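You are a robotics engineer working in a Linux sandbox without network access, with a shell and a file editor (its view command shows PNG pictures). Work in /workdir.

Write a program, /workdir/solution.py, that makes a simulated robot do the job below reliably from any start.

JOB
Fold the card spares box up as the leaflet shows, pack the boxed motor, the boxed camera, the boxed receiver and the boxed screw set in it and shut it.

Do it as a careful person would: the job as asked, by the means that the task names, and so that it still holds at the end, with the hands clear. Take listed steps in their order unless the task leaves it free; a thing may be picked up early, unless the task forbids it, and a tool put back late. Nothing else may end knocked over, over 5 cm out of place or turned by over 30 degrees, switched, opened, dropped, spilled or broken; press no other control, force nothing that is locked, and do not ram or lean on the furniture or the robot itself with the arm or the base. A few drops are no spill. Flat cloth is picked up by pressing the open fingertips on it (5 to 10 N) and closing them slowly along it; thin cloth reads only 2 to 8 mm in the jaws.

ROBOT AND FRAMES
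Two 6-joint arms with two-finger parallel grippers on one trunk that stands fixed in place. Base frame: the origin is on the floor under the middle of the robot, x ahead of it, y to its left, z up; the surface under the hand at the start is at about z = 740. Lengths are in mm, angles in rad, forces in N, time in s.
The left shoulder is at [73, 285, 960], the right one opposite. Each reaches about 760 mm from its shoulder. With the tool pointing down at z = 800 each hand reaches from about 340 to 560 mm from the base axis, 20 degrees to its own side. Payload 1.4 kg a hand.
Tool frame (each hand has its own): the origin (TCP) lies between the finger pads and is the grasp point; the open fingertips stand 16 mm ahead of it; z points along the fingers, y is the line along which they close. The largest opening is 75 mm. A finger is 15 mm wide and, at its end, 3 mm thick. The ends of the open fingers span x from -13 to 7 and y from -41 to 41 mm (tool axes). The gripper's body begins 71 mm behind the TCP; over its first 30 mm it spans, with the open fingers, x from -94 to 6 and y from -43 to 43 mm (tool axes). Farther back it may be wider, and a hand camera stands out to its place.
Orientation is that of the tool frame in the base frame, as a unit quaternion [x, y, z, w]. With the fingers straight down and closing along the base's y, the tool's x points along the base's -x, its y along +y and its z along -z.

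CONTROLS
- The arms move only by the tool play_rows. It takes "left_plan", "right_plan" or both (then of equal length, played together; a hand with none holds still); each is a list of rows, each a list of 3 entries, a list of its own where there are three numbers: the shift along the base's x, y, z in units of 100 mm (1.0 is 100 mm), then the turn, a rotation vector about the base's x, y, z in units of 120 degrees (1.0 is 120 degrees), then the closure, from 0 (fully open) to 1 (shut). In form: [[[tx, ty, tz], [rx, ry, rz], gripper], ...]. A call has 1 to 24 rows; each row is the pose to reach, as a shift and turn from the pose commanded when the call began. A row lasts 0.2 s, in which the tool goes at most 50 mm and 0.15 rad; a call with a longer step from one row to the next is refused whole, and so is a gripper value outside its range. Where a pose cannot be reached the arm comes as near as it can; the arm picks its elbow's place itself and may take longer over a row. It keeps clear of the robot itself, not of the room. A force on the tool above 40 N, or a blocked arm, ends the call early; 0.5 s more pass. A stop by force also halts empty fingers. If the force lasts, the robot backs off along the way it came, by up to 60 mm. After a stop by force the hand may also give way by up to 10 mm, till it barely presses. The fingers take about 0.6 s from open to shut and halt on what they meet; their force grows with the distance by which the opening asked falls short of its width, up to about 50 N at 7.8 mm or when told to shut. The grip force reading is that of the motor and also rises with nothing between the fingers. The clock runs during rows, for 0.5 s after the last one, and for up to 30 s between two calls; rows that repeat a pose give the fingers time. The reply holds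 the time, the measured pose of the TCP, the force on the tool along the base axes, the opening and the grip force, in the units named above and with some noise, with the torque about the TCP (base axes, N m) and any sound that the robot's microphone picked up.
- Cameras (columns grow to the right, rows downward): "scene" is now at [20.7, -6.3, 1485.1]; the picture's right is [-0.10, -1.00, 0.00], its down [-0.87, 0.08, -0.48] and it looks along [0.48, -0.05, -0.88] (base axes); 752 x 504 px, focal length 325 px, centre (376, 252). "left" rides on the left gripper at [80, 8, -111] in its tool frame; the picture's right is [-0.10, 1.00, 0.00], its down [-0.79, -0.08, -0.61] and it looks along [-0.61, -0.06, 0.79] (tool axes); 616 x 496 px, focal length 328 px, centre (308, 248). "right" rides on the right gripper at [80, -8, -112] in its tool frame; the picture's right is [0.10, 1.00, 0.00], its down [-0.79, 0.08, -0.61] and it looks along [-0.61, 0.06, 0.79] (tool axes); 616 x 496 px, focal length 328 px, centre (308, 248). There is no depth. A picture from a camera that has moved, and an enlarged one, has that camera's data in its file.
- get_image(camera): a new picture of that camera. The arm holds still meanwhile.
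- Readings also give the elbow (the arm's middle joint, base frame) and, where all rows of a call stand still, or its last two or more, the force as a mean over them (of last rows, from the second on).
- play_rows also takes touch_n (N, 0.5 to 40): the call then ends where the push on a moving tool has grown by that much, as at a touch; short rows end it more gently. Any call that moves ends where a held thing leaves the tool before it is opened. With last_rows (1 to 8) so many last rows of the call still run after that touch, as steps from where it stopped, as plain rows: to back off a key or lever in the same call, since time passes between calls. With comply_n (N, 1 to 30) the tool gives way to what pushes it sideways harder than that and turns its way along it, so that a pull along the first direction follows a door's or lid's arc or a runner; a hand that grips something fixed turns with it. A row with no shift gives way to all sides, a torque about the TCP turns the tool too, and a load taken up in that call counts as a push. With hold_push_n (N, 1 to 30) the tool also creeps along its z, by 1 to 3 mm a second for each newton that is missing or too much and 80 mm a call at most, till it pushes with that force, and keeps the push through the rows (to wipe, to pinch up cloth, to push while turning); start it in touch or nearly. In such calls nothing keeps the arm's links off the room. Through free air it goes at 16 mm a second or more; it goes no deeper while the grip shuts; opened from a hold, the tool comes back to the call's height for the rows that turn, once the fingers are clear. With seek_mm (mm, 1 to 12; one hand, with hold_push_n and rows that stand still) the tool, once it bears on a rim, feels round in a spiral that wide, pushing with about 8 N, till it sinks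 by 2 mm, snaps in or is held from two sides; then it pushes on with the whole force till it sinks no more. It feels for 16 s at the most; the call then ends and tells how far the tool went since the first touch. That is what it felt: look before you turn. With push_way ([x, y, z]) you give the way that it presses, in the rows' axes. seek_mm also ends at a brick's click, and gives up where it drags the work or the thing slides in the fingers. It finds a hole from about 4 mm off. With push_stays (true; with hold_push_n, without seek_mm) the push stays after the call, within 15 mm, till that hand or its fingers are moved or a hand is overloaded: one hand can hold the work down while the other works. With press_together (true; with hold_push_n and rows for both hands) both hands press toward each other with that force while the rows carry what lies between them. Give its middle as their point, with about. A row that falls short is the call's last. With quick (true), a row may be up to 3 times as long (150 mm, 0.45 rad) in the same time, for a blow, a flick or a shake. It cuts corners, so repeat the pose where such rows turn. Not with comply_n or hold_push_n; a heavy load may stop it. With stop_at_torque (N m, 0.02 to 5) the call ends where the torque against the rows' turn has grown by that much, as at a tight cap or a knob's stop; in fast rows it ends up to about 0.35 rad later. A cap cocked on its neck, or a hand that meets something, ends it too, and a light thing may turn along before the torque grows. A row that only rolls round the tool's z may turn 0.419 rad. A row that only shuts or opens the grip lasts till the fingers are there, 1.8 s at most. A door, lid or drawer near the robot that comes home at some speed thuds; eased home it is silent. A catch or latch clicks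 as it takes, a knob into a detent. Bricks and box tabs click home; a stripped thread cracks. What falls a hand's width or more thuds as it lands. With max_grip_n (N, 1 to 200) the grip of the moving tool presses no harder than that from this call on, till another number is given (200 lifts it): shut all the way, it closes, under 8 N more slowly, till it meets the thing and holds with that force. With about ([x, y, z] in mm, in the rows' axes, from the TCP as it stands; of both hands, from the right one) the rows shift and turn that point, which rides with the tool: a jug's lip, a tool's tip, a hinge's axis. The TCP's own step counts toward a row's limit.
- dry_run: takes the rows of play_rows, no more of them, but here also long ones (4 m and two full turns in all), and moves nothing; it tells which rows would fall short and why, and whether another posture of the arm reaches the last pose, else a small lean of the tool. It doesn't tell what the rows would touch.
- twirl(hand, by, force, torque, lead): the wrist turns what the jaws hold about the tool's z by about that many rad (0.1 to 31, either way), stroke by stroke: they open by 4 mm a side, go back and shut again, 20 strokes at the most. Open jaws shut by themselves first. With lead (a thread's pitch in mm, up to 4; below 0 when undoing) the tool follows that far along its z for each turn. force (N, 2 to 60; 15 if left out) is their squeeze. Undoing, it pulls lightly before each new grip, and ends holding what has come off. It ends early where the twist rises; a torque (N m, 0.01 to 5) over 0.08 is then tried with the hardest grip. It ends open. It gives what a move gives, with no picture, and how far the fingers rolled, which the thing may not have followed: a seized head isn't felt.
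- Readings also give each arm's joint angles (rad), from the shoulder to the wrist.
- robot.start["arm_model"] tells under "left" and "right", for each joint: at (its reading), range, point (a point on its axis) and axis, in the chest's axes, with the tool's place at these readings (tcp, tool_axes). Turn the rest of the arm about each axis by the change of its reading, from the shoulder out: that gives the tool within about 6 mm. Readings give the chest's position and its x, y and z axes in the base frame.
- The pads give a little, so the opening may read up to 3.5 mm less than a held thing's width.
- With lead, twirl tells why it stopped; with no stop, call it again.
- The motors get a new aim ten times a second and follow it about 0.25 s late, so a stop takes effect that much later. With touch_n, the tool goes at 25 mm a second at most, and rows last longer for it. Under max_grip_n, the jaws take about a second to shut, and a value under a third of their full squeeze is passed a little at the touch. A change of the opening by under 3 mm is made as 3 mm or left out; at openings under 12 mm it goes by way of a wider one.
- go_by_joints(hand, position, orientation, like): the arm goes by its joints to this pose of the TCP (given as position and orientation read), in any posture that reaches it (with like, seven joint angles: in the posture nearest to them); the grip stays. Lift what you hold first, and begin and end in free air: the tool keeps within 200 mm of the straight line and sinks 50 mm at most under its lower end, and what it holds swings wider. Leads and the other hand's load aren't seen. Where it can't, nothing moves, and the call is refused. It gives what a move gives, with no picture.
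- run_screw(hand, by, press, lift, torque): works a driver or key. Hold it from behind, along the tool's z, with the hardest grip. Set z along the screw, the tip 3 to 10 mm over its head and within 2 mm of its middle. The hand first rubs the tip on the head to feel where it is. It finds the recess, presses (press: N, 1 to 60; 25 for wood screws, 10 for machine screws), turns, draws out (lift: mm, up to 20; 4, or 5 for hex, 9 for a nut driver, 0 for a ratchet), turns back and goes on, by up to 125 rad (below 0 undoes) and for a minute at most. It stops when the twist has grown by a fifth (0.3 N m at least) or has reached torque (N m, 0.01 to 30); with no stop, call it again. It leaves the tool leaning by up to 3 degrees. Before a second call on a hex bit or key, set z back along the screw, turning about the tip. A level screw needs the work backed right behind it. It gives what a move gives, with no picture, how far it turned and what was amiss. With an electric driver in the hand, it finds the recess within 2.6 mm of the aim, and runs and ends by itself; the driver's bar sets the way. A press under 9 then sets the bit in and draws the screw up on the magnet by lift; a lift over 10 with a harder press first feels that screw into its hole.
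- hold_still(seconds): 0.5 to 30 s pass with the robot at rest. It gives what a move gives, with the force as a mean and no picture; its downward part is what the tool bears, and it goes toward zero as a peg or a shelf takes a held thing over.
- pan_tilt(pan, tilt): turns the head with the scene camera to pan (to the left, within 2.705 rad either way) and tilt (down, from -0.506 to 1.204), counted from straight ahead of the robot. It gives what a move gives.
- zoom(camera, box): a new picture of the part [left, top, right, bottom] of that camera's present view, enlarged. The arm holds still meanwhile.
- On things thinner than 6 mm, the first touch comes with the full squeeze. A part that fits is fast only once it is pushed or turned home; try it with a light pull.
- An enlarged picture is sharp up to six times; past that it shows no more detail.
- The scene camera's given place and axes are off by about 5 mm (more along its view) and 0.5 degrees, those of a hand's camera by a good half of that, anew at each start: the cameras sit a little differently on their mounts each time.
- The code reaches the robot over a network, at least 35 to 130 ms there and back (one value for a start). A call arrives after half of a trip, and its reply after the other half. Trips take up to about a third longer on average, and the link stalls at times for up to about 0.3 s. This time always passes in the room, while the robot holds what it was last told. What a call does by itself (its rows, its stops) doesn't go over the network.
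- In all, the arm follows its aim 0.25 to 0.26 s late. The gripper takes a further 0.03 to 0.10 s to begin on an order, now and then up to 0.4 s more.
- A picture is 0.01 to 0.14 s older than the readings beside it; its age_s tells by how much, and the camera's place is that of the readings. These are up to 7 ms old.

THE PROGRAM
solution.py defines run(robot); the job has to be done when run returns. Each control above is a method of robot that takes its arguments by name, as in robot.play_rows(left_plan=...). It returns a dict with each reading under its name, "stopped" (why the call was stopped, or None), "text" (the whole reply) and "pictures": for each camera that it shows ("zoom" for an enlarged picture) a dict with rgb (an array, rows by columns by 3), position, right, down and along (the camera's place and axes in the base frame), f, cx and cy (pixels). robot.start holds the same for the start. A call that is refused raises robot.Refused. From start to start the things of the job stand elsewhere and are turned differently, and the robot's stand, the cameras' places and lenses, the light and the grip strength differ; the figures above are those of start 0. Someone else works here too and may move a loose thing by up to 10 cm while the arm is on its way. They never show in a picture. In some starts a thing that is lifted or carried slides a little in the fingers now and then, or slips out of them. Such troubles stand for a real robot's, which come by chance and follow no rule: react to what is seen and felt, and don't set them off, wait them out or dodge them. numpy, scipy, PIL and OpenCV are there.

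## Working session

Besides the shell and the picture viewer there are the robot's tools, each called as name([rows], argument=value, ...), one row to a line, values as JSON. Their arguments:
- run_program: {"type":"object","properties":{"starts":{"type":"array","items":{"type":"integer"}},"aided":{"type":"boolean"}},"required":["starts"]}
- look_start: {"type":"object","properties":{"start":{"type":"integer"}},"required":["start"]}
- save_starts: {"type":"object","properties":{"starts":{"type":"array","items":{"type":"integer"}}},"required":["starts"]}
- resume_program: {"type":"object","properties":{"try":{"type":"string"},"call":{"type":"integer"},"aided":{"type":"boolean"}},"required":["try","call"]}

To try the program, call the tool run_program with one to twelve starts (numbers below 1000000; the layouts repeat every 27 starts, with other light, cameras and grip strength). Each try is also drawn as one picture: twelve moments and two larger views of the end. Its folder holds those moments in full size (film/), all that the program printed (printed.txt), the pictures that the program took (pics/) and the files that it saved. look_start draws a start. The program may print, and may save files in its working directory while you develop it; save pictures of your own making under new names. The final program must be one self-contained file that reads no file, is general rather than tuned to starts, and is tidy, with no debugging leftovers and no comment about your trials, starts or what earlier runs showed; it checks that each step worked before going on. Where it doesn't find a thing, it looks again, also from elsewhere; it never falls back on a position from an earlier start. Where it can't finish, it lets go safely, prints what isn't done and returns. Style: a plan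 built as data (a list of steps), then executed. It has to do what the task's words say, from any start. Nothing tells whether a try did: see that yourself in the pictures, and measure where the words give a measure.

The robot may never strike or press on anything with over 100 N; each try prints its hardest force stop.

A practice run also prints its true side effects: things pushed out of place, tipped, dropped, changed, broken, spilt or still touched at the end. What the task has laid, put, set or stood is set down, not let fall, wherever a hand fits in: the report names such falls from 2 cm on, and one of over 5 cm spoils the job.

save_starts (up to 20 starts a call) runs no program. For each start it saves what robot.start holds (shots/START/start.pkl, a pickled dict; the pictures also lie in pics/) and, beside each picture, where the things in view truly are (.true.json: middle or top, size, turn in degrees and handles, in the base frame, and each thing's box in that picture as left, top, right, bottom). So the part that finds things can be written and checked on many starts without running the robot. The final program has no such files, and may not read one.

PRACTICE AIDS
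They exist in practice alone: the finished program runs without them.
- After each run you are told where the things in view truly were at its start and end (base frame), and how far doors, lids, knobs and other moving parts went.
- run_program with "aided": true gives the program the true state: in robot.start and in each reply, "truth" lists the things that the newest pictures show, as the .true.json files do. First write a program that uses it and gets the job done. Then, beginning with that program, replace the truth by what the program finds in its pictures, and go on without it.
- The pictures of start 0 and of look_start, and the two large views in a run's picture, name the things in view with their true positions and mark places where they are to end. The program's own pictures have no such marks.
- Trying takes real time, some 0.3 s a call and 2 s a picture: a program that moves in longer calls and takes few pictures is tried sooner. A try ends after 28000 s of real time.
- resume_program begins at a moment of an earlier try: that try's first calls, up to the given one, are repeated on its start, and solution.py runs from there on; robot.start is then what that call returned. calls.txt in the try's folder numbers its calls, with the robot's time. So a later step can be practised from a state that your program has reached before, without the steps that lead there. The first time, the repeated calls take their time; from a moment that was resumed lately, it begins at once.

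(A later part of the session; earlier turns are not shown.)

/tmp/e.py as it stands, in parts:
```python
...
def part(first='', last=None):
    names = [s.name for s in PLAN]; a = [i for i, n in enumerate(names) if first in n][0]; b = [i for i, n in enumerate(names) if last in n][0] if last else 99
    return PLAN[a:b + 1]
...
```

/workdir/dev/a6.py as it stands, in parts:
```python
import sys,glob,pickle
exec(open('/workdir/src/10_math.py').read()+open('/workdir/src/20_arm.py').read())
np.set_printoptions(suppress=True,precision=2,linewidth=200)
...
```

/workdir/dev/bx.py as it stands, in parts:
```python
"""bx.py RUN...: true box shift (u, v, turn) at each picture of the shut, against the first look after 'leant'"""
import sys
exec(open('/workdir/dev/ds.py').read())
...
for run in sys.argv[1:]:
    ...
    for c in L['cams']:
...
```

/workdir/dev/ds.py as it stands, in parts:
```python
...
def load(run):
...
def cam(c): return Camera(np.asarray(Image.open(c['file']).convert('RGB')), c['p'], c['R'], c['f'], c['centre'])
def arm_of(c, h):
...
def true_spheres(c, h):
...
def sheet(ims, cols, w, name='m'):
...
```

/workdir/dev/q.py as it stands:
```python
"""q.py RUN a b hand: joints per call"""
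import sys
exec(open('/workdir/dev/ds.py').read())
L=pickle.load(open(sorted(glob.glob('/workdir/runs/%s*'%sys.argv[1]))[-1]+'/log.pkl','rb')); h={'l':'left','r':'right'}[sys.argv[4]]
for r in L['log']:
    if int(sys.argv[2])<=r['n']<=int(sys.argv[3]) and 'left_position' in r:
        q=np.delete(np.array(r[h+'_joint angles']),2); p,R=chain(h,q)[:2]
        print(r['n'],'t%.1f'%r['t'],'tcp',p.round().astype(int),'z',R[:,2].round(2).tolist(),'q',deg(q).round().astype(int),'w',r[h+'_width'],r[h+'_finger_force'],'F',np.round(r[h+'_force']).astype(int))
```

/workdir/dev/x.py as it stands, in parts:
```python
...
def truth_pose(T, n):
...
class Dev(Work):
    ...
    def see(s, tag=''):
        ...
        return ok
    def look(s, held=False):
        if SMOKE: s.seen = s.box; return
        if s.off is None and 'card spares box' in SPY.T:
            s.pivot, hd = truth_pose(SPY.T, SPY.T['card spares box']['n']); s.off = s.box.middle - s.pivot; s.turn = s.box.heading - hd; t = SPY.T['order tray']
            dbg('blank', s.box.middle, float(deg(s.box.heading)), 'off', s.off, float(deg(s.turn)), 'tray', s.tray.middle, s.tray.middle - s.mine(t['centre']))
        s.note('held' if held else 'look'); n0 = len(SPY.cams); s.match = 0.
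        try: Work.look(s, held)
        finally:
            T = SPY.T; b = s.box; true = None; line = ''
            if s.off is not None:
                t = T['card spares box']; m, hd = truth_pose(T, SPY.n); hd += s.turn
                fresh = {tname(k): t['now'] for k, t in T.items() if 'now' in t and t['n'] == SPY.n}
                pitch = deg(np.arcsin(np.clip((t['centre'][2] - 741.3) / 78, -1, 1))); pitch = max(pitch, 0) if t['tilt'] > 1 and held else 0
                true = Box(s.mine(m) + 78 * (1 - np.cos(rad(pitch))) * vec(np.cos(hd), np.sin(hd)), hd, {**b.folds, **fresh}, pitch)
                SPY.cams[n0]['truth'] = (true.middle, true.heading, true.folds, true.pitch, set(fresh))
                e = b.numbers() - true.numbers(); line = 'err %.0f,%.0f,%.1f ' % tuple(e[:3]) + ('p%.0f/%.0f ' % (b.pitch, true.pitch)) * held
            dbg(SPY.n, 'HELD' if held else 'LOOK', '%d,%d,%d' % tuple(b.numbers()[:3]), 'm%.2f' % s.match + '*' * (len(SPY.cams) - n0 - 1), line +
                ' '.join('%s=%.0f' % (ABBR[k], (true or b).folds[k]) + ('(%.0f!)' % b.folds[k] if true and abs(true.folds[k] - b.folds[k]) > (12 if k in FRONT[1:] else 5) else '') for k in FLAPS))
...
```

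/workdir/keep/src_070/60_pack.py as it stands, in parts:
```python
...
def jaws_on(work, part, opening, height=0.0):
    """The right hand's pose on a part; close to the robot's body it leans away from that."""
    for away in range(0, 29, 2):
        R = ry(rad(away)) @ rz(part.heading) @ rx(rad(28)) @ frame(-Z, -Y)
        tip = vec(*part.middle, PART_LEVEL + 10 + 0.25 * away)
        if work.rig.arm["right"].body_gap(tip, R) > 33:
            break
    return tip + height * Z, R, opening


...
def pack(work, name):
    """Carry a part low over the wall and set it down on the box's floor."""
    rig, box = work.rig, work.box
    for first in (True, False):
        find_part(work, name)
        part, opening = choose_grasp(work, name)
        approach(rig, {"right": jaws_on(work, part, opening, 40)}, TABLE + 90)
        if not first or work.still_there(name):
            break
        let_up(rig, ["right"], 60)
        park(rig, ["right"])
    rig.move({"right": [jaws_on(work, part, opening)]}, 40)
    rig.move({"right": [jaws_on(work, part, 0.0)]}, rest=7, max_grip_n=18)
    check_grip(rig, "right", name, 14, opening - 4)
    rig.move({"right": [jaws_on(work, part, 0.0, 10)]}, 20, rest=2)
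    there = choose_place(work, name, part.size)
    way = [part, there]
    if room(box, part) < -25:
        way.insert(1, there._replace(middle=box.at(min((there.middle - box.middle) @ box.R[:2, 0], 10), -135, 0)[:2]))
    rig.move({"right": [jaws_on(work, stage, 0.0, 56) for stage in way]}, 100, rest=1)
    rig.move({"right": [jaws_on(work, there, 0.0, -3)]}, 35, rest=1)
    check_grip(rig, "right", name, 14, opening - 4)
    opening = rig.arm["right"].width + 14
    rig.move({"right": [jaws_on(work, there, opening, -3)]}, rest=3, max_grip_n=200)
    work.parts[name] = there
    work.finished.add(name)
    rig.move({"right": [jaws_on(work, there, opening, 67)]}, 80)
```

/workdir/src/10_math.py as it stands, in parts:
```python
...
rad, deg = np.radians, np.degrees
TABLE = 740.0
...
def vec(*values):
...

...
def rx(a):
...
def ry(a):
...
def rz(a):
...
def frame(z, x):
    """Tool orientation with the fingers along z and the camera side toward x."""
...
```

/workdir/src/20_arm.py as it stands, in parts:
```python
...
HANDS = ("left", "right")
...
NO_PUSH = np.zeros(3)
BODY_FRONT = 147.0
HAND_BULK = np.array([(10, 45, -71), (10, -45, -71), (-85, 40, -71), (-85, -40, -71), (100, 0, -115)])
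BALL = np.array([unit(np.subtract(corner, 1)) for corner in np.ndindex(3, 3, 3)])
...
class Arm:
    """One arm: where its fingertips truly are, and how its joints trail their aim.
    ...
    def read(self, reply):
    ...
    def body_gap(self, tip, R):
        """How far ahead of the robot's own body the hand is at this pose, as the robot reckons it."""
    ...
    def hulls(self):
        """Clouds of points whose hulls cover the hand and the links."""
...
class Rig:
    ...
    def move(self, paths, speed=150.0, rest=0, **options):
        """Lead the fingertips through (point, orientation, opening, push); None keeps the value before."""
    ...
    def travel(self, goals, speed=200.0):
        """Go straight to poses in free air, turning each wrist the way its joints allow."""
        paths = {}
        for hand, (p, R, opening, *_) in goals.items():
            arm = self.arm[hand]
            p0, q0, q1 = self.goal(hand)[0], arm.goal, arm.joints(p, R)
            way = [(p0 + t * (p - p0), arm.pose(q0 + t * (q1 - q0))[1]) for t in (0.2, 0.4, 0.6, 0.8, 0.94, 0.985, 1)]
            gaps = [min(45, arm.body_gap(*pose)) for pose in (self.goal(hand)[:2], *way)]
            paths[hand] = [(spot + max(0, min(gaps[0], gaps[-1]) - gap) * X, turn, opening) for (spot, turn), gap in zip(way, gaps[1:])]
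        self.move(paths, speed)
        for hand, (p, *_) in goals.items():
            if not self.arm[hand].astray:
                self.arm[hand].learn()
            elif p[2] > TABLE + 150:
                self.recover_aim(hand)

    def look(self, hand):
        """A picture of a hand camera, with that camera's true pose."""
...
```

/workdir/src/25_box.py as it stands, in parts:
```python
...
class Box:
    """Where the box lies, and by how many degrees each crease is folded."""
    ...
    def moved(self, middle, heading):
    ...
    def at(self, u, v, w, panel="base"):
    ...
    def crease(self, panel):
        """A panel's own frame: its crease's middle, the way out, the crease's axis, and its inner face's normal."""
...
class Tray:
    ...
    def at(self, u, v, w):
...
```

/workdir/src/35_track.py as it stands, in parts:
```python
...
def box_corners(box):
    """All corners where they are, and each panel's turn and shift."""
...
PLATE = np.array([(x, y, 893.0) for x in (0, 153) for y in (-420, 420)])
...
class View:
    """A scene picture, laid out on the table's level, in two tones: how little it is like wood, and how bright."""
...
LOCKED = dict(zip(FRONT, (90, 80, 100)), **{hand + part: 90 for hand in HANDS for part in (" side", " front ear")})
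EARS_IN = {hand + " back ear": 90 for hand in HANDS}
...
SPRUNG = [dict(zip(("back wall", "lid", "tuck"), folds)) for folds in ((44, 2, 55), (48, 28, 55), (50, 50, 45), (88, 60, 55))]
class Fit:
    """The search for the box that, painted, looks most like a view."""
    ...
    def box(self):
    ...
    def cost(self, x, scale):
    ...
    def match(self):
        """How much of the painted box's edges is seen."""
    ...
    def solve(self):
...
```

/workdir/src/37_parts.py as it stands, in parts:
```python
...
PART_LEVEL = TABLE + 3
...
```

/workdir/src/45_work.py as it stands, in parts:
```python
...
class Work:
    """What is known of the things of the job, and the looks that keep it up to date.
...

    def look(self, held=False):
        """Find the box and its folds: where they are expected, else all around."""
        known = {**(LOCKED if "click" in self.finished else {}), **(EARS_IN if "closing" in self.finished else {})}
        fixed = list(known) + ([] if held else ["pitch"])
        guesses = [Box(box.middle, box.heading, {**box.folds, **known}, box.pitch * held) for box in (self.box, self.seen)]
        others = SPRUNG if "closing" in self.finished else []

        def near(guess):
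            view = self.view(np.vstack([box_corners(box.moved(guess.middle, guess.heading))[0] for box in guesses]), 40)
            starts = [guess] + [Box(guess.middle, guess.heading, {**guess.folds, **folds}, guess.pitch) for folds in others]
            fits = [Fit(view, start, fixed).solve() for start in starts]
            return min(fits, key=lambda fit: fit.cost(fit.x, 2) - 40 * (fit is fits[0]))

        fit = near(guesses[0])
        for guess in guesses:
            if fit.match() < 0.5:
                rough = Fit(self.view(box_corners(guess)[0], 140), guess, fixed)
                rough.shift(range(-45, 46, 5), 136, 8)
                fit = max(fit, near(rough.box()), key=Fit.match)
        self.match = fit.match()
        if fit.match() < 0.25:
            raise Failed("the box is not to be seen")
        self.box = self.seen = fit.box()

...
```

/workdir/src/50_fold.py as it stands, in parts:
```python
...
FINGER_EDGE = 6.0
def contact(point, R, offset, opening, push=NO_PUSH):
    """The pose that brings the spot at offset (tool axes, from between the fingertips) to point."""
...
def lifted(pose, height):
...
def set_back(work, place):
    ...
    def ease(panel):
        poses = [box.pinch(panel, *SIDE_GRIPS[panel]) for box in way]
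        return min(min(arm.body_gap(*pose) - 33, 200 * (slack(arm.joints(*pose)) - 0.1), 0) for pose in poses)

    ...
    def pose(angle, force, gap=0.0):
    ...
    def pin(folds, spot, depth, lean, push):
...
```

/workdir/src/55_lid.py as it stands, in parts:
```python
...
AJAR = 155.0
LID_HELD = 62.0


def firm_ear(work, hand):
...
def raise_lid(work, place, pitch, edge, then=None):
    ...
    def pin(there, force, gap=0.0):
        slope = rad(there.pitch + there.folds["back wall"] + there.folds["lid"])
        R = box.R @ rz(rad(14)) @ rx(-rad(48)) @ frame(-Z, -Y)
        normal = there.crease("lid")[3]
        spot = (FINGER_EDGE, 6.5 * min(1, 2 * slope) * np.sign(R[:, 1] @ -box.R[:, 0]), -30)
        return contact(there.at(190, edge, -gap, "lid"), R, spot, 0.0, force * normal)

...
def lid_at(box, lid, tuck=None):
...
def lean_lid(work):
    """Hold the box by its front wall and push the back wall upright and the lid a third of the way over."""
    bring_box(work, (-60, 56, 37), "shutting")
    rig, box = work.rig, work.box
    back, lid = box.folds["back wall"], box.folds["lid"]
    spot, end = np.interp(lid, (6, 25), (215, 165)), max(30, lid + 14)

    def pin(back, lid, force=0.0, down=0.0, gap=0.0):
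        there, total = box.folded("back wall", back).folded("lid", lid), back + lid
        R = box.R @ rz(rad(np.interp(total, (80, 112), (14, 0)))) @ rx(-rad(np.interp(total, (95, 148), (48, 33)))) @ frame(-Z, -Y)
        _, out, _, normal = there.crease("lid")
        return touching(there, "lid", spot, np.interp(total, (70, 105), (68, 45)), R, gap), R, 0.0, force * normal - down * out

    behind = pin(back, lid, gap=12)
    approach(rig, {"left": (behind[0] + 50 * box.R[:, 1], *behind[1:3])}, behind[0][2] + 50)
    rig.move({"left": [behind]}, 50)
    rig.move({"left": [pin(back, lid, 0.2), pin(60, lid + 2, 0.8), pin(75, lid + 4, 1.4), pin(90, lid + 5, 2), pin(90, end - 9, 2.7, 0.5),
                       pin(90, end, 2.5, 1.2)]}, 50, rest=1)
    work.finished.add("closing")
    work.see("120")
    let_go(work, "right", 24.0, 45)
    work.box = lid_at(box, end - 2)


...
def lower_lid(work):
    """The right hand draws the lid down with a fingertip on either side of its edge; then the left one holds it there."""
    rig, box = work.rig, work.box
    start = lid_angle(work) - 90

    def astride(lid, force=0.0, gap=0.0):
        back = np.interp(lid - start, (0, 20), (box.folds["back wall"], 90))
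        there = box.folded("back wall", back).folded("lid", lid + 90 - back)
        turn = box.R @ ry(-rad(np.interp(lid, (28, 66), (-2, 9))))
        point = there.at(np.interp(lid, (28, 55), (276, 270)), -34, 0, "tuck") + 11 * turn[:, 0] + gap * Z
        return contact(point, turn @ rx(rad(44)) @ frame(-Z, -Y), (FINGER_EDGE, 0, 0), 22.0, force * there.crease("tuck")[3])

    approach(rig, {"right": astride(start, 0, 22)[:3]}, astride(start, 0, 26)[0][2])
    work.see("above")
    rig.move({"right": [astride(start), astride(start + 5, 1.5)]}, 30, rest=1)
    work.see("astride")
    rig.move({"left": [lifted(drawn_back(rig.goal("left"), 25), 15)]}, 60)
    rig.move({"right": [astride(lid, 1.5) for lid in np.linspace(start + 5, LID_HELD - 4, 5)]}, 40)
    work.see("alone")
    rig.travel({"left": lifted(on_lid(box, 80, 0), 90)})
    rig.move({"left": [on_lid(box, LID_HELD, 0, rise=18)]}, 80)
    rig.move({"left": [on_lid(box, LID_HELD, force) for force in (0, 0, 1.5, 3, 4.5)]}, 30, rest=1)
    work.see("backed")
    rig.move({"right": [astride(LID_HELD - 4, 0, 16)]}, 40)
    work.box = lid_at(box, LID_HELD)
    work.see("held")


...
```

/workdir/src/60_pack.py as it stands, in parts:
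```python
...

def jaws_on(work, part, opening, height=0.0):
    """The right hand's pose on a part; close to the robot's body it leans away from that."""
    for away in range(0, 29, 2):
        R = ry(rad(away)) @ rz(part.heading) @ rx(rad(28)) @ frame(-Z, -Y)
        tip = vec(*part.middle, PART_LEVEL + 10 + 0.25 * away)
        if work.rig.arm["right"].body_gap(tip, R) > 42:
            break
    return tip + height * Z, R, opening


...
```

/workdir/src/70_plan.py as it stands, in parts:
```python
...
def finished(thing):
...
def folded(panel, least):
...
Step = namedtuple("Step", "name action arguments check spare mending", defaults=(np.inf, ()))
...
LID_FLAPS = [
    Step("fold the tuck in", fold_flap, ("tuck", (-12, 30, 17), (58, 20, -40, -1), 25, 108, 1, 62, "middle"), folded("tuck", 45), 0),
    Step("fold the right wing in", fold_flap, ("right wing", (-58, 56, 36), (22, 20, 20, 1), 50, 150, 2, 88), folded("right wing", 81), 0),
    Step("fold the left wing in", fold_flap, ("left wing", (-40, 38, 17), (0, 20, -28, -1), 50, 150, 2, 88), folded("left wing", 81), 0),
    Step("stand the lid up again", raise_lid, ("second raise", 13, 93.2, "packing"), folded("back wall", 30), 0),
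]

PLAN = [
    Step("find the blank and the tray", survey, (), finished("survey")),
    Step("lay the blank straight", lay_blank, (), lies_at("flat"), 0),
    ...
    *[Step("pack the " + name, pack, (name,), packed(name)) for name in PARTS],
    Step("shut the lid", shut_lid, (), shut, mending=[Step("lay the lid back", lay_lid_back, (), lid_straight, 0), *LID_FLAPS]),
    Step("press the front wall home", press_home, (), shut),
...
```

```bash
cd /workdir && dev/oo 070_start20 '^MARK pack the boxed motor 0' 200 | cut -c1-170 | head -12; dev/oo 070_start9 '^MARK pack the boxed motor 0' 200 | cut -c1-170 | head -24; python3 dev/q.py 070_start19 486 491 l
```

```text
M pack the boxed motor 0
 sight boxed motor True uv [ -78. -244.5] hd 16 size (44, 44, 30) err [-0.9 -1.9] -0 z 759 tilt 0
 # 390 right hand out of reach, row 1 (row 1: the arm would meet the robot's body; short by 7.0 mm and 0.0 rad)
 # 391 right hand out of reach, row 1 (row 1: the arm would meet the robot's body; short by 7.0 mm and 0.0 rad)
 # 392 right hand out of reach, row 1 (row 1: the arm would meet the robot's body; short by 7.0 mm and 0.0 rad)
 # 393 right hand out of reach, row 1 (row 1: the arm would meet the robot's body; short by 7.0 mm and 0.0 rad)
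 # 394 right hand out of reach, row 1 (row 1: the arm would meet the robot's body; short by 7.0 mm and 0.0 rad)
 # 395 right hand out of reach, row 1 (row 1: the arm would meet the robot's body; short by 7.0 mm and 0.0 rad)
FAILED pack the boxed motor the right hand did not get hold of the boxed motor
400 LOOK 344,58,-15 m0.61 err -1,-1,0.4 F=90 top=80 in=99 B=39 lid=2 tk=56 L=89 lfe=90 lbe=91 lw=88 R=90 rfe=90 rbe=93 rw=88
 sight boxed motor True 1.35 uv [ -78. -244.5] hd -74 size (44, 44, 30) err [-0.9 -1.9] -0 z 759 tilt 0
M pack the boxed motor 1
M pack the boxed motor 0
 sight boxed motor True uv [ -67.7 -228.9] hd 96 size (44, 44, 30) err [-1.6 1. ] 1 z 759 tilt 0
 # 371 right hand out of reach, row 1 (row 1: the arm would meet the robot's body; short by 3.0 mm and 0.0 rad)
 # 372 right hand out of reach, row 1 (row 1: the arm would meet the robot's body; short by 8.0 mm and 0.0 rad)
382 LOOK 345,60,-15 m0.55 err -0,-1,0.1 F=90 top=80 in=99 B=43 lid=0 tk=55 L=90 lfe=90 lbe=91 lw=88 R=90 rfe=90 rbe=89 rw=88
 sight boxed motor True 1.40 uv [-16.6 38.2] hd 88 size (44, 44, 30) err [-0.1 0.2] -1 z 758 tilt 0
M pack the boxed camera 0
 sight boxed camera True uv [ -53.3 -318.7] hd 14 size (38, 52, 28) err [-2. -0.4] 2 z 758 tilt 0
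 # 389 right hand out of reach, row 3 (row 3: the arm would meet the robot's body; short by 6.0 mm and 0.0 rad)
 # 390 right hand out of reach, row 1 (row 1: the arm would meet the robot's body; short by 6.0 mm and 0.0 rad)
 # 391 right hand out of reach, row 1 (row 1: the arm would meet the robot's body; short by 6.0 mm and 0.0 rad)
 # 392 right hand out of reach, row 1 (row 1: the arm would meet the robot's body; short by 7.0 mm and 0.0 rad)
FAILED pack the boxed camera the right hand did not get hold of the boxed camera
397 LOOK 345,60,-15 m0.55 err -0,-1,0.1 
 sight boxed camera True 1.57 uv [ -53.3 -318.7] hd 14 size (38, 52, 28) err [-2. -0.4] 2 z 758 tilt 0
M pack the boxed camera 1
 sight boxed camera True uv [ -53.3 -318.7] hd 14 size (38, 52, 28) err [-2. -0.4] 2 z 758 tilt 0
 # 404 right hand out of reach, row 4 (row 4: the arm would meet the robot's body; short by 6.0 mm and 0.0 rad)
 # 405 right hand out of reach, row 1 (row 1: the arm would meet the robot's body; short by 7.0 mm and 0.0 rad)
 # 406 right hand out of reach, row 1 (row 1: the arm would meet the robot's body; short by 7.0 mm and 0.0 rad)
FAILED pack the boxed camera the right hand did not get hold of the boxed camera
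411 LOOK 345,60,-15 m0.55 err -0,-1,0.1 
 sight boxed camera True 1.28 uv [ -63.8 -316.6] hd 11 size (28, 52, 38) err [0.4 1.4] -1 z 758 tilt 0
M pack the boxed camera 2
487 t1257.1 tcp [ 312  335 1004] z [0.25, -0.02, -0.97] q [ -8  -7 105  68  87  -8] w 0.0 39.9 F [2 0 0]
488 t1262.1 tcp [574 256 847] z [0.12, -0.74, -0.66] q [-12  68  49  66  42  81] w 0.0 40.0 F [-6 -1  1]
489 t1264.1 tcp [580 255 789] z [0.13, -0.74, -0.66] q [-12  75  48  59  41  81] w 0.0 39.6 F [-6 -2  2]
490 t1265.3 tcp [574 249 779] z [0.11, -0.74, -0.66] q [-12  75  51  57  41  82] w 0.0 0.1 F [-3 -1  0]
491 t1268.2 tcp [569 272 849] z [0.1, -0.75, -0.66] q [-14  70  46  72  42  78] w 0.0 0.0 F [ 1 -1 -2]
```

```bash
cd /workdir && export OMP_NUM_THREADS=1 OPENBLAS_NUM_THREADS=1; cat dev/e7.py; python3 - <<'E'
exec(open('/workdir/dev/ds.py').read())
L=pickle.load(open('/workdir/keep/070/070_start19/log.pkl','rb'))
st=L['states']['stand the lid up again 0']; a=Arm.__new__(Arm); a.__dict__.update(st['arms']['left'])
for r in L['log']:
    if 'left_position' in r and r['n'] in (489,490,506,507):
        q=np.delete(np.array(r['left_joint angles']),2); c=dict(q={'left':q},error={'left':a.error},width={'left':0}); s=true_spheres(c,'left')
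        low=s[30:,2]-s[30:,3]; i=low.argmin()+30
        print(r['n'],a.pose(q)[0],'lowest',i,len(s),s[i],'leftmost',s[(s[:,1]+s[:,3])[:-3].argmax()], r['left_force'], r['right_force'], r['right_position'],r['stopped'])
T=L['cams'][-1]['T']; print([ (k,t['centre'],t.get('size')) for k,t in T.items() if 'tub' in k or 'leaf' in k])
E
```

```text
def experiment(rig, st):
    import os
    w = Dev(rig, st); go(w, 'find', 'find'); w.finished |= set(PARTS); w.box = Box(*w.place('shutting'), {**w.box.folds, **LOCKED, 'back wall': 50, 'lid': float(os.environ.get('LID', 40)), 'tuck': 56, 'left wing': 88, 'right wing': 88, 'left back ear': 90, 'right back ear': 90})
    execute(w, [s._replace(check=lambda w: 0, spare=np.inf) for s in PLAN[-2].mending])
489 [571.3 247.7 776.9] lowest 41 131 [539.1 361.4 755.5   0. ] leftmost [614.1 423.3 862.4  42. ] [-6.3, -2.4, 2.1] [1.1, 0.1, 7.9] [282.0, 115.4, 792.7] None
490 [564.4 241.8 766.5] lowest 40 131 [570.1 359.8 744.9   0. ] leftmost [609.3 417.2 850.5  42. ] [-2.6, -0.8, 0.3] [-0.3, -1.6, 4.0] [283.0, 115.9, 794.3] stopped in row 3 (left hand): the force on the tool passed its limit at 40 N (the readings are from after the stop); the commanded pose is now the measured one
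506 [567.  246.5 779.3] lowest 41 131 [534.8 360.1 757.5   0. ] leftmost [611.  422.7 863.1  42. ] [-5.8, -2.2, 1.3] [0.7, -0.1, 8.1] [280.7, 116.4, 792.9] None
507 [553.  211.7 767.8] lowest 40 131 [559.8 329.5 745.9   0. ] leftmost [601.  383.8 854.3  42. ] [6.5, 1.9, -2.5] [0.6, 0.8, 8.3] [280.8, 116.4, 792.8] None
[]
```

```bash
cd /workdir && export OMP_NUM_THREADS=1 OPENBLAS_NUM_THREADS=1; cat > dev/low.py <<'E'
"""low.py RUN...: lowest hand-body height over the table per step, from the logged joints"""
import sys
exec(open('/workdir/dev/ds.py').read())
res={}
for run in sys.argv[1:]:
    L=pickle.load(open(run+'/log.pkl','rb')); marks=sorted((s['n'],k) for k,s in L['states'].items()); err={h:list(L['states'].values())[0]['arms'][h]['error'] for h in HANDS}
    for r in L['log']:
        if 'left_position' not in r or r['n']<=marks[0][0]: continue
        tag=[k for n,k in marks if n<r['n']][-1].rstrip(' 012')
        for h in HANDS:
            if r[h+'_position'][2]>860: continue
            q=np.delete(np.array(r[h+'_joint angles']),2); s=true_spheres(dict(q={h:q},error=err,width={h:r[h+'_width']}),h)
            d=res.setdefault((tag,h),{}); k=run.split('start')[1]; d[k]=min(d.get(k,99),(s[40:,2]-s[40:,3]).min()-740)
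for k,d in res.items():
    v=sorted(d.values())
    if v[0]<22: print(k,np.round(v[:8]).astype(int))
E
python3 dev/low.py keep/070/* keep/069/*
```

```text
('fold the left side up', 'left') [13 14 14 14 14 15 15 16]
('fold the right side up', 'left') [16 16 16 16 16 17 17 17]
('fold the left back ear in', 'right') [11 48 52 52 54 55 56 58]
('raise the front wall', 'left') [2 3 3 3 3 3 3 3]
('raise the back wall and lid', 'left') [ 6  8  8  9  9 10 10 12]
('fold the right wing in', 'right') [19 19 21 21 21 21 21 22]
('fold the right wing in', 'left') [13 13 13 13 13 14 14 14]
('fold the left wing in', 'left') [3 3 3 3 4 5 9 9]
('stand the lid up again', 'left') [3 3 3 3 3 4 4 4]
('shut the lid', 'right') [21 21 22 22 22 23 23 23]
('shut the lid', 'left') [ 4  5  7 10 13 18 20 23]
('lay the lid back', 'right') [21 22 22 23 23 23]
```

```bash
cd /workdir && export OMP_NUM_THREADS=1 OPENBLAS_NUM_THREADS=1; cat > /tmp/a.py <<'E'
exec(open('/workdir/dev/ds.py').read())
exec(open('/workdir/dev/x.py').read().split('class Dev')[0])
for run in sorted(glob.glob('keep/070/*')):
    L=pickle.load(open(run+'/log.pkl','rb'))
    if 'shut the lid 0' not in L['states']: continue
    st=L['states']['shut the lid 0']; err={h:st['arms'][h]['error'] for h in HANDS}; best=(99,)
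    for r in L['log']:
        if 'left_position' in r and st['n']<r['n']<st['n']+45:
            q=np.delete(np.array(r['left_joint angles']),2); s=true_spheres(dict(q={'left':q},error=err,width={'left':r['left_width']}),'left'); low=s[40:,2]-s[40:,3]-740
            best=min(best,(round(low.min()),r['n']-st['n'],int(low.argmin())+40,r['left_position']))
    print(run[-7:],best)
E
python3 /tmp/a.py
cat > /tmp/b.py <<'E'
exec(open('/workdir/dev/ds.py').read())
exec(open('/workdir/dev/x.py').read().split('class Dev')[0])
for run in sorted(glob.glob('keep/070/*')):
    L=load(run)
    if 'leant' not in L['states']: continue
    e=L['states']['leant']['extra']
    def mine(p): return e['pivot']+e['off']+rz(e['turn'])[:2,:2]@(p-e['pivot'])
    c=[c for c in L['cams'] if c['tag']=='alone'][0]; m,hd=truth_pose(c['T'],c['n']); m=mine(m); hd+=e['turn']
    ex=c['expected']; folds={**ex[2],**LOCKED,**EARS_IN,'back wall':90,'lid':58}; out=[]
    for d in ((0,0,0),(10,4,-4)):
        g=Box(ex[0]+vec(*d[:2]),ex[1]+rad(d[2]),folds,0.)
        arms=[arm_of(c,h) for h in HANDS]
        for a in arms: a.width=c['width'][a.hand]
        view=View(cam(c),box_corners(g)[0],40,[PLATE,*(h for a in arms for h in a.hulls())])
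        for fixed in (list(LOCKED)+list(EARS_IN), list(LOCKED)+list(EARS_IN)+['pitch','back wall','left wing','right wing']):
            f=Fit(view,g,fixed).solve(); b=f.box(); out.append('%s %.1f m%.2f B%.0f l%.0f'%(((b.middle-m)@b.R[:2,:2]).round(),deg(b.heading-hd),f.match(),b.folds['back wall'],b.folds['lid']))
    print(run[-7:],'was',((ex[0]-m)@b.R[:2,:2]).round(),' | '.join(out))
E
python3 /tmp/b.py
```

```text
start10 (20, 11, 40, [568.5, 282.8, 793.5])
start11 (13, 11, 40, [590.6, 99.5, 783.0])
start14 (10, 11, 40, [556.6, 194.3, 784.3])
start16 (20, 11, 40, [570.5, 251.0, 795.8])
start19 (18, 11, 40, [569.7, 293.2, 793.3])
start21 (23, 11, 40, [554.2, 305.5, 789.9])
start22 (18, 11, 40, [566.6, 262.7, 791.2])
start25 (28, 11, 40, [570.2, 184.7, 793.0])
_start9 (18, 11, 40, [582.1, 143.3, 785.6])
start10 was [-1. -0.] [-13.  -3.] -2.8 m0.32 B82 l68 | [-12.  -4.] -3.3 m0.21 B90 l58 | [-14.  -3.] -2.7 m0.28 B86 l62 | [-15.  -3.] -2.1 m0.27 B90 l58
start11 was [-0. -1.] [-1. -1.] -0.4 m0.78 B90 l60 | [-1. -1.] -0.5 m0.77 B90 l60 | [-1. -1.] -0.3 m0.78 B91 l59 | [-1. -1.] -0.3 m0.79 B90 l60
start14 was [ 2. -1.] [-2. -1.] -0.5 m0.83 B90 l58 | [-2. -1.] -0.4 m0.79 B90 l59 | [-2. -1.] -0.4 m0.82 B90 l58 | [-2. -1.] -0.6 m0.81 B90 l58
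start16 was [2. 0.] [-2.  0.] -0.0 m0.73 B90 l57 | [-1.  0.] 0.2 m0.77 B90 l57 | [-2. -0.] -0.1 m0.74 B90 l57 | [-1. -0.] -0.1 m0.77 B90 l57
start19 was [16.  4.] [-2. -1.] 0.0 m0.84 B90 l57 | [-2. -1.] 0.1 m0.75 B90 l58 | [-2. -1.] 0.1 m0.83 B89 l58 | [-2. -0.] 0.1 m0.80 B90 l57
start21 was [0. 1.] [-1. -1.] -0.2 m0.83 B91 l59 | [-1. -1.] 0.1 m0.88 B90 l60 | [-1. -1.] -0.1 m0.88 B91 l59 | [-1. -1.] 0.1 m0.87 B90 l60
start22 was [0. 0.] [-1.  0.] -0.2 m0.95 B91 l59 | [-2. -0.] -0.5 m0.88 B90 l60 | [-1. -0.] -0.4 m0.94 B92 l57 | [-2. -0.] -0.3 m0.92 B90 l60
start25 was [2. 0.] [-1. -0.] -0.3 m0.80 B90 l57 | [-1. -1.] -0.4 m0.72 B90 l57 | [-1. -1.] -0.5 m0.76 B90 l57 | [-1. -1.] -0.4 m0.75 B90 l57
_start9 was [3. 0.] [-1. -1.] -0.7 m0.81 B91 l59 | [-1. -1.] -0.3 m0.74 B90 l61 | [-1. -1.] -0.9 m0.66 B91 l59 | [-1. -1.] -1.3 m0.68 B90 l61
```

```bash
cd /workdir && export OMP_NUM_THREADS=1 OPENBLAS_NUM_THREADS=1; cat > /tmp/c.py <<'E'
exec(open('/workdir/dev/ds.py').read())
ims=[]
for s in (10,22):
    L=load('keep/070/070_start%d'%s); c=[c for c in L['cams'] if c['tag']=='alone'][0]; ims.append(cam(c).rgb)
sheet(ims,2,520)
E
python3 /tmp/c.py; sed -n '/^class Fit/,$p' src/35_track.py
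```

```text
class Fit:
    """The search for the box that, painted, looks most like a view."""

    def __init__(self, view, expected, fixed):
        self.view, self.mean, self.x = view, expected.numbers(), expected.numbers()
        self.free = np.array([name not in fixed for name in NUMBERS])

    def box(self):
        return Box.of(self.x)

    def cost(self, x, scale):
        misfit = self.view.misfit(Box.of(x), scale)
        return misfit @ misfit / NOISE[scale] + TRUST * np.log1p(((x - self.mean) / DOUBT) ** 2).sum()

    def match(self):
        """How much of the painted box's edges is seen."""
        seen, free = self.view.seen(2)
        painted = self.view.detail(self.view.paint(self.box()), 2) * free
        return float(np.sum(painted * seen) / (np.sum(painted ** 2) + 1))

    def choose(self, candidates, scale):
        self.x = min([self.x, *candidates], key=lambda x: self.cost(x, scale))

    def shift(self, turns, reach, scale):
        """Try the box, turned by so many degrees, at all places within reach."""
        seen, free = self.view.seen(scale)
        count, candidates = reach // scale, []
        padded = np.pad(seen * free, ((count, count), (count, count), (0, 0)))
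        for turn in turns:
            x = self.x + turn * np.eye(len(NUMBERS))[2]
            match = cv2.matchTemplate(padded, self.view.detail(self.view.paint(Box.of(x)), scale), cv2.TM_CCORR)
            x[:2] += (np.array(np.unravel_index(match.argmax(), match.shape)) - count) * scale
            candidates.append(x)
        self.choose(candidates, scale)

    def swing(self, panels, angles, scale):
        """Try panels at these angles."""
        which = [NUMBERS.index(panel) for panel in panels]
        if self.free[which].all():
            candidates = np.tile(self.x, (len(angles), 1))
            candidates[:, which] = np.reshape(angles, (len(angles), -1))
            self.choose(candidates, scale)

    def refine(self, scale, rounds):
        probes = np.diag(STEP * scale * 0.4)[self.free]
        for _ in range(rounds):
            slopes = np.array([self.view.misfit(Box.of(self.x + d), scale) - self.view.misfit(Box.of(self.x - d), scale)
                               for d in probes]) / 2
            pull = TRUST * probes / (DOUBT ** 2 + (self.x - self.mean) ** 2)
            curvature = slopes @ slopes.T / NOISE[scale] + pull @ probes.T
            slope = slopes @ self.view.misfit(self.box(), scale) / NOISE[scale] + pull @ (self.x - self.mean)
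            step = -np.linalg.solve(curvature, slope) @ probes
            self.choose([self.x + share * step for share in (0.5, 1, 2, 4)], scale)

    def solve(self):
        self.shift((-8, -4, 0, 4, 8), 32, 4)
        self.refine(4, 2)
        self.swing(("back wall", "lid"), [(back, lid) for back in range(0, 91, 9) for lid in range(0, back + 19, 13)], 8)
        self.swing(FRONT, [(front, *curl) for front in range(0, 91, 9) for curl in ((1, 1), (45, 5), (25, 25), (54, 58))], 4)
        for panel in FLAPS:
            if panel not in FRONT:
                low, high = (-15, 125) if "ear" in panel else (-2, 100)
                self.swing([panel], np.arange(low, high, 4 * STEP[NUMBERS.index(panel)]), 4)
        self.refine(4, 2)
        self.refine(2, 3)
        return self
```

View /workdir/pics/m.png

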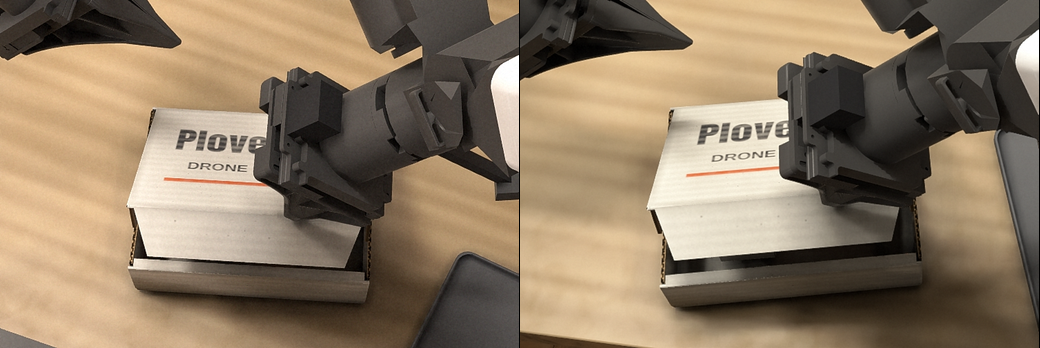

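```bash
cd /workdir && export OMP_NUM_THREADS=1 OPENBLAS_NUM_THREADS=1
python3 - <<'E'
def sub(p,a,b,n=1):
    s=open(p).read(); assert s.count(a)>=1,(p,a); open(p,'w').write(s.replace(a,b) if n==0 else s.replace(a,b,n))
L='src/55_lid.py'
sub(L,'''    spot, end = np.interp(lid, (6, 25), (215, 165)), max(30, lid + 14)
''','''    outmost, end = np.interp(lid, (8, 25), (248, 185)), max(30, lid + 14)
''')
sub(L,'''        R = box.R @ rz(rad(np.interp(total, (80, 112), (14, 0)))) @ rx(-rad(np.interp(total, (95, 148), (48, 33)))) @ frame(-Z, -Y)
''','''        lean, spot = np.interp(total, (40, 60, 95, 148), (44, 48, 48, 33)), np.interp(back, (48, 88), (218, outmost))
        R = box.R @ rz(rad(np.interp(total, (80, 112), (14, 0)))) @ rx(-rad(lean)) @ frame(-Z, -Y)
''')
sub(L,'''pin(60, lid + 2, 0.8), pin(75, lid + 4, 1.4), pin(90, lid + 5, 2), pin(90, end - 9, 2.7, 0.5),
                       pin(90, end, 2.5, 1.2)]''','''pin(60, lid + 2, 0.8), pin(75, lid + 4, 1.2), pin(90, lid + 5, 1.7),
                       pin(90, end - 9, 2.3, 0.5), pin(90, end, 2.0, 1.2)]''')
sub(L,'''        slope = rad(there.pitch + there.folds["back wall"] + there.folds["lid"])
        R = box.R @ rz(rad(14)) @ rx(-rad(48)) @ frame(-Z, -Y)
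''','''        slope = rad(there.pitch + there.folds["back wall"] + there.folds["lid"])
        point = there.at(190, edge, -gap, "lid")
        R = box.R @ rz(rad(14)) @ rx(-rad(np.interp(point[2] - TABLE, (55, 80), (43, 48)))) @ frame(-Z, -Y)
''')
sub(L,'return contact(there.at(190, edge, -gap, "lid"), R, spot, 0.0, force * normal)','return contact(point, R, spot, 0.0, force * normal)')
sub(L,'''        point = there.at(np.interp(lid, (28, 55), (276, 270)), -34, 0, "tuck") + 11 * turn[:, 0] + gap * Z
        return contact(point, turn @ rx(rad(44)) @ frame(-Z, -Y), (FINGER_EDGE, 0, 0), 22.0, force * there.crease("tuck")[3])
''','''        half = np.interp(lid - start, (5, 15), (15, 11))
        point = there.at(np.interp(lid, (28, 55), (265, 259)) + half, -34, 0, "tuck") + half * turn[:, 0] + gap * Z
        return contact(point, turn @ rx(rad(44)) @ frame(-Z, -Y), (FINGER_EDGE, 0, 0), 2 * half, force * there.crease("tuck")[3])
''')
sub(L,'''    work.see("alone")
    rig.travel''','''    work.see("alone")
    work.box = lid_at(box, LID_HELD - 4)
    work.look(held=True, others=LOWERED)
    box = box.moved(work.box.middle, work.box.heading)
    rig.move({"right": [astride(LID_HELD - 4, 1.5)]}, 30)
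    rig.travel''')
sub(L,'''LID_HELD = 62.0
''','''LID_HELD = 62.0
LOWERED = [{"lid": LID_HELD + more} for more in (-10, 2, 8)]
''')
W='src/45_work.py'
sub(W,'def look(self, held=False):','def look(self, held=False, others=None):')
sub(W,'''        others = SPRUNG if "closing" in self.finished else []
''','''        others = others or (SPRUNG if "closing" in self.finished else [])
''')
sub('dev/x.py','def look(s, held=False):','def look(s, held=False, others=None):')
sub('dev/x.py','try: Work.look(s, held)','try: Work.look(s, held, others)')
P='src/60_pack.py'
sub(P,'body_gap(tip, R) > 33','body_gap(tip, R) > BODY_ROOM')
sub('src/20_arm.py','BODY_FRONT = 147.0\n','BODY_FRONT, BODY_ROOM = 147.0, 43.0\n')
sub('src/20_arm.py','min(45, arm.body_gap','min(BODY_ROOM, arm.body_gap')
sub('src/50_fold.py','arm.body_gap(*pose) - 33','arm.body_gap(*pose) - BODY_ROOM')
sub(P,'''def jaws_on(work, part, opening, height=0.0):
    """The right hand's pose on a part; close to the robot's body it leans away from that."""
    for away in range(0, 29, 2):
        R = ry(rad(away)) @ rz(part.heading) @ rx(rad(28)) @ frame(-Z, -Y)
        tip = vec(*part.middle, PART_LEVEL + 10 + 0.25 * away)
        if work.rig.arm["right"].body_gap(tip, R) > BODY_ROOM:
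            break
    return tip + height * Z, R, opening
''','''def leaning(part, away):
    return vec(*part.middle, PART_LEVEL + 10 + 0.25 * away), ry(rad(away)) @ rz(part.heading) @ rx(rad(28)) @ frame(-Z, -Y)


def jaws_on(work, part, opening, height=0.0):
    """The right hand's pose on a part; close to the robot's body it leans away from that."""
    away = next((away for away in range(0, 28, 2) if work.rig.arm["right"].body_gap(*leaning(part, away)) > BODY_ROOM), 28)
    return lifted((*leaning(part, away), opening), height)


def drawn_out(work, part):
    """The part slid so far from the robot's body that the jaws lie flat on it."""
    lack = BODY_ROOM + 1 - work.rig.arm["right"].body_gap(*leaning(part, 0))
    return part._replace(middle=part.middle + vec(max(0.0, lack), 0))
''')
sub(P,'''    rig.move({"right": [jaws_on(work, part, 0.0, 10)]}, 20, rest=2)
''','''    part = drawn_out(work, part)
    rig.move({"right": [jaws_on(work, part, 0.0, height) for height in (0, 0, 0, 8)]}, 25, rest=1)
''')
sub('src/70_plan.py','''    Step("shut the lid", shut_lid, (), shut, mending=[Step("lay the lid back", lay_lid_back, (), lid_straight, 0), *LID_FLAPS]),''','''    Step("shut the lid", shut_lid, (), shut, mending=LID_MENDING),''')
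sub('src/70_plan.py','''
PLAN = [''','''
LID_MENDING = [
    Step("seat the front wall", press_home, (), finished("click")),
    Step("lay the lid back", lay_lid_back, (), lid_straight, 0),
    *LID_FLAPS,
]

PLAN = [''')
E
cat > /tmp/b.py <<'E'
exec(open('/workdir/dev/ds.py').read())
exec(open('/workdir/dev/x.py').read().split('class Dev')[0])
for run in sorted(glob.glob('keep/070/*')+glob.glob('keep/069/*')):
    L=load(run); marks=sorted((s['n'],k) for k,s in L['states'].items())
    if 'leant' not in L['states']: continue
    e=L['states']['leant']['extra']
    def mine(p): return e['pivot']+e['off']+rz(e['turn'])[:2,:2]@(p-e['pivot'])
    for c in [c for c in L['cams'] if c['tag']=='alone']:
        m,hd=truth_pose(c['T'],c['n']); m=mine(m); hd+=e['turn']
        ex=c['expected']; folds={**ex[2],**LOCKED,**EARS_IN,'back wall':90,'lid':58}; out=[]
        g=Box(ex[0],ex[1],folds,0.); arms=[arm_of(c,h) for h in HANDS]
        for a in arms: a.width=c['width'][a.hand]
        view=View(cam(c),box_corners(g)[0],40,[PLATE,*(h for a in arms for h in a.hulls())]); fixed=list(LOCKED)+list(EARS_IN)
        fits=[Fit(view,g.folded('lid',l),fixed).solve() for l in (58,52,64,70)]
        f=min(fits,key=lambda f:f.cost(f.x,2)-40*(f is fits[0])); b=f.box()
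        print(run[5:8],run[-2:],'was',((ex[0]-m)@b.R[:2,:2]).round(),'now %s %.1f m%.2f B%.0f l%.0f'%(((b.middle-m)@b.R[:2,:2]).round(),deg(b.heading-hd),f.match(),b.folds['back wall'],b.folds['lid']),'true B%.0f l%.0f'%(c['T']['back wall']['now'],c['T']['lid']['now']))
E
python3 /tmp/b.py
```

```text
069 10 was [ 2. -0.] now [ 0. -1.] -0.3 m0.86 B92 l66 true B91 l67
069 10 was [ 1. -1.] now [-0. -1.] 0.1 m0.87 B37 l53 true B74 l60
069 10 was [ 1. -0.] now [-0.  1.] 0.6 m0.60 B10 l59 true B78 l59
069 13 was [ 4. -0.] now [-2. -1.] -0.2 m0.86 B90 l64 true B91 l63
069 16 was [-1.  0.] now [-2. -1.] -0.6 m0.79 B90 l63 true B91 l64
069 16 was [-1. -0.] now [-1. -2.] -0.0 m0.78 B89 l65 true B80 l68
069 19 was [0. 0.] now [-2. -1.] -0.5 m0.89 B90 l64 true B91 l65
069 19 was [-0.  0.] now [-2. -0.] -0.0 m0.85 B77 l61 true B83 l61
069 19 was [-1.  0.] now [-2. -1.] -0.4 m0.77 B90 l64 true B85 l67
069 20 was [-1.  0.] now [-3. -1.] -0.0 m0.70 B89 l65 true B90 l62
069 20 was [ 3. -1.] now [-0. -1.] -0.2 m0.66 B92 l11 true B77 l43
069 21 was [ 1. -0.] now [-1. -0.] -0.7 m0.71 B90 l70 true B90 l68
069 21 was [ 1. -1.] now [-1.  0.] 0.1 m0.83 B40 l57 true B76 l29
069 21 was [-1.  0.] now [-0. -0.] 0.2 m0.68 B90 l39 true B74 l60
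069 22 was [1. 0.] now [-2. -0.] 0.0 m0.76 B90 l65 true B91 l64
069 22 was [-1. -1.] now [-1. -0.] 0.0 m0.80 B73 l67 true B77 l60
069 22 was [-2. -0.] now [-1. -1.] 0.2 m0.80 B74 l63 true B79 l60
069 26 was [ 1. -0.] now [-2. -1.] -0.0 m0.79 B90 l64 true B91 l64
070 10 was [-1. -0.] now [-2. -0.] -0.2 m0.83 B90 l64 true B87 l64
070 11 was [-0. -1.] now [-1. -1.] -0.4 m0.78 B90 l60 true B91 l60
070 14 was [ 2. -1.] now [-2. -1.] -0.5 m0.83 B90 l58 true B91 l58
070 16 was [2. 0.] now [-2.  0.] -0.0 m0.73 B90 l57 true B91 l56
070 19 was [16.  4.] now [-2. -1.] 0.0 m0.84 B90 l57 true B91 l56
070 19 was [11.  1.] now [3. 0.] -1.2 m0.56 B91 l64 true B84 l69
070 21 was [0. 1.] now [-1. -1.] -0.2 m0.83 B91 l59 true B91 l59
070 22 was [0. 0.] now [-1.  0.] -0.2 m0.95 B91 l59 true B91 l59
070 25 was [2. 0.] now [-1. -0.] -0.3 m0.80 B90 l57 true B89 l56
070 t9 was [3. 0.] now [-1. -1.] -0.7 m0.81 B91 l59 true B91 l60
```

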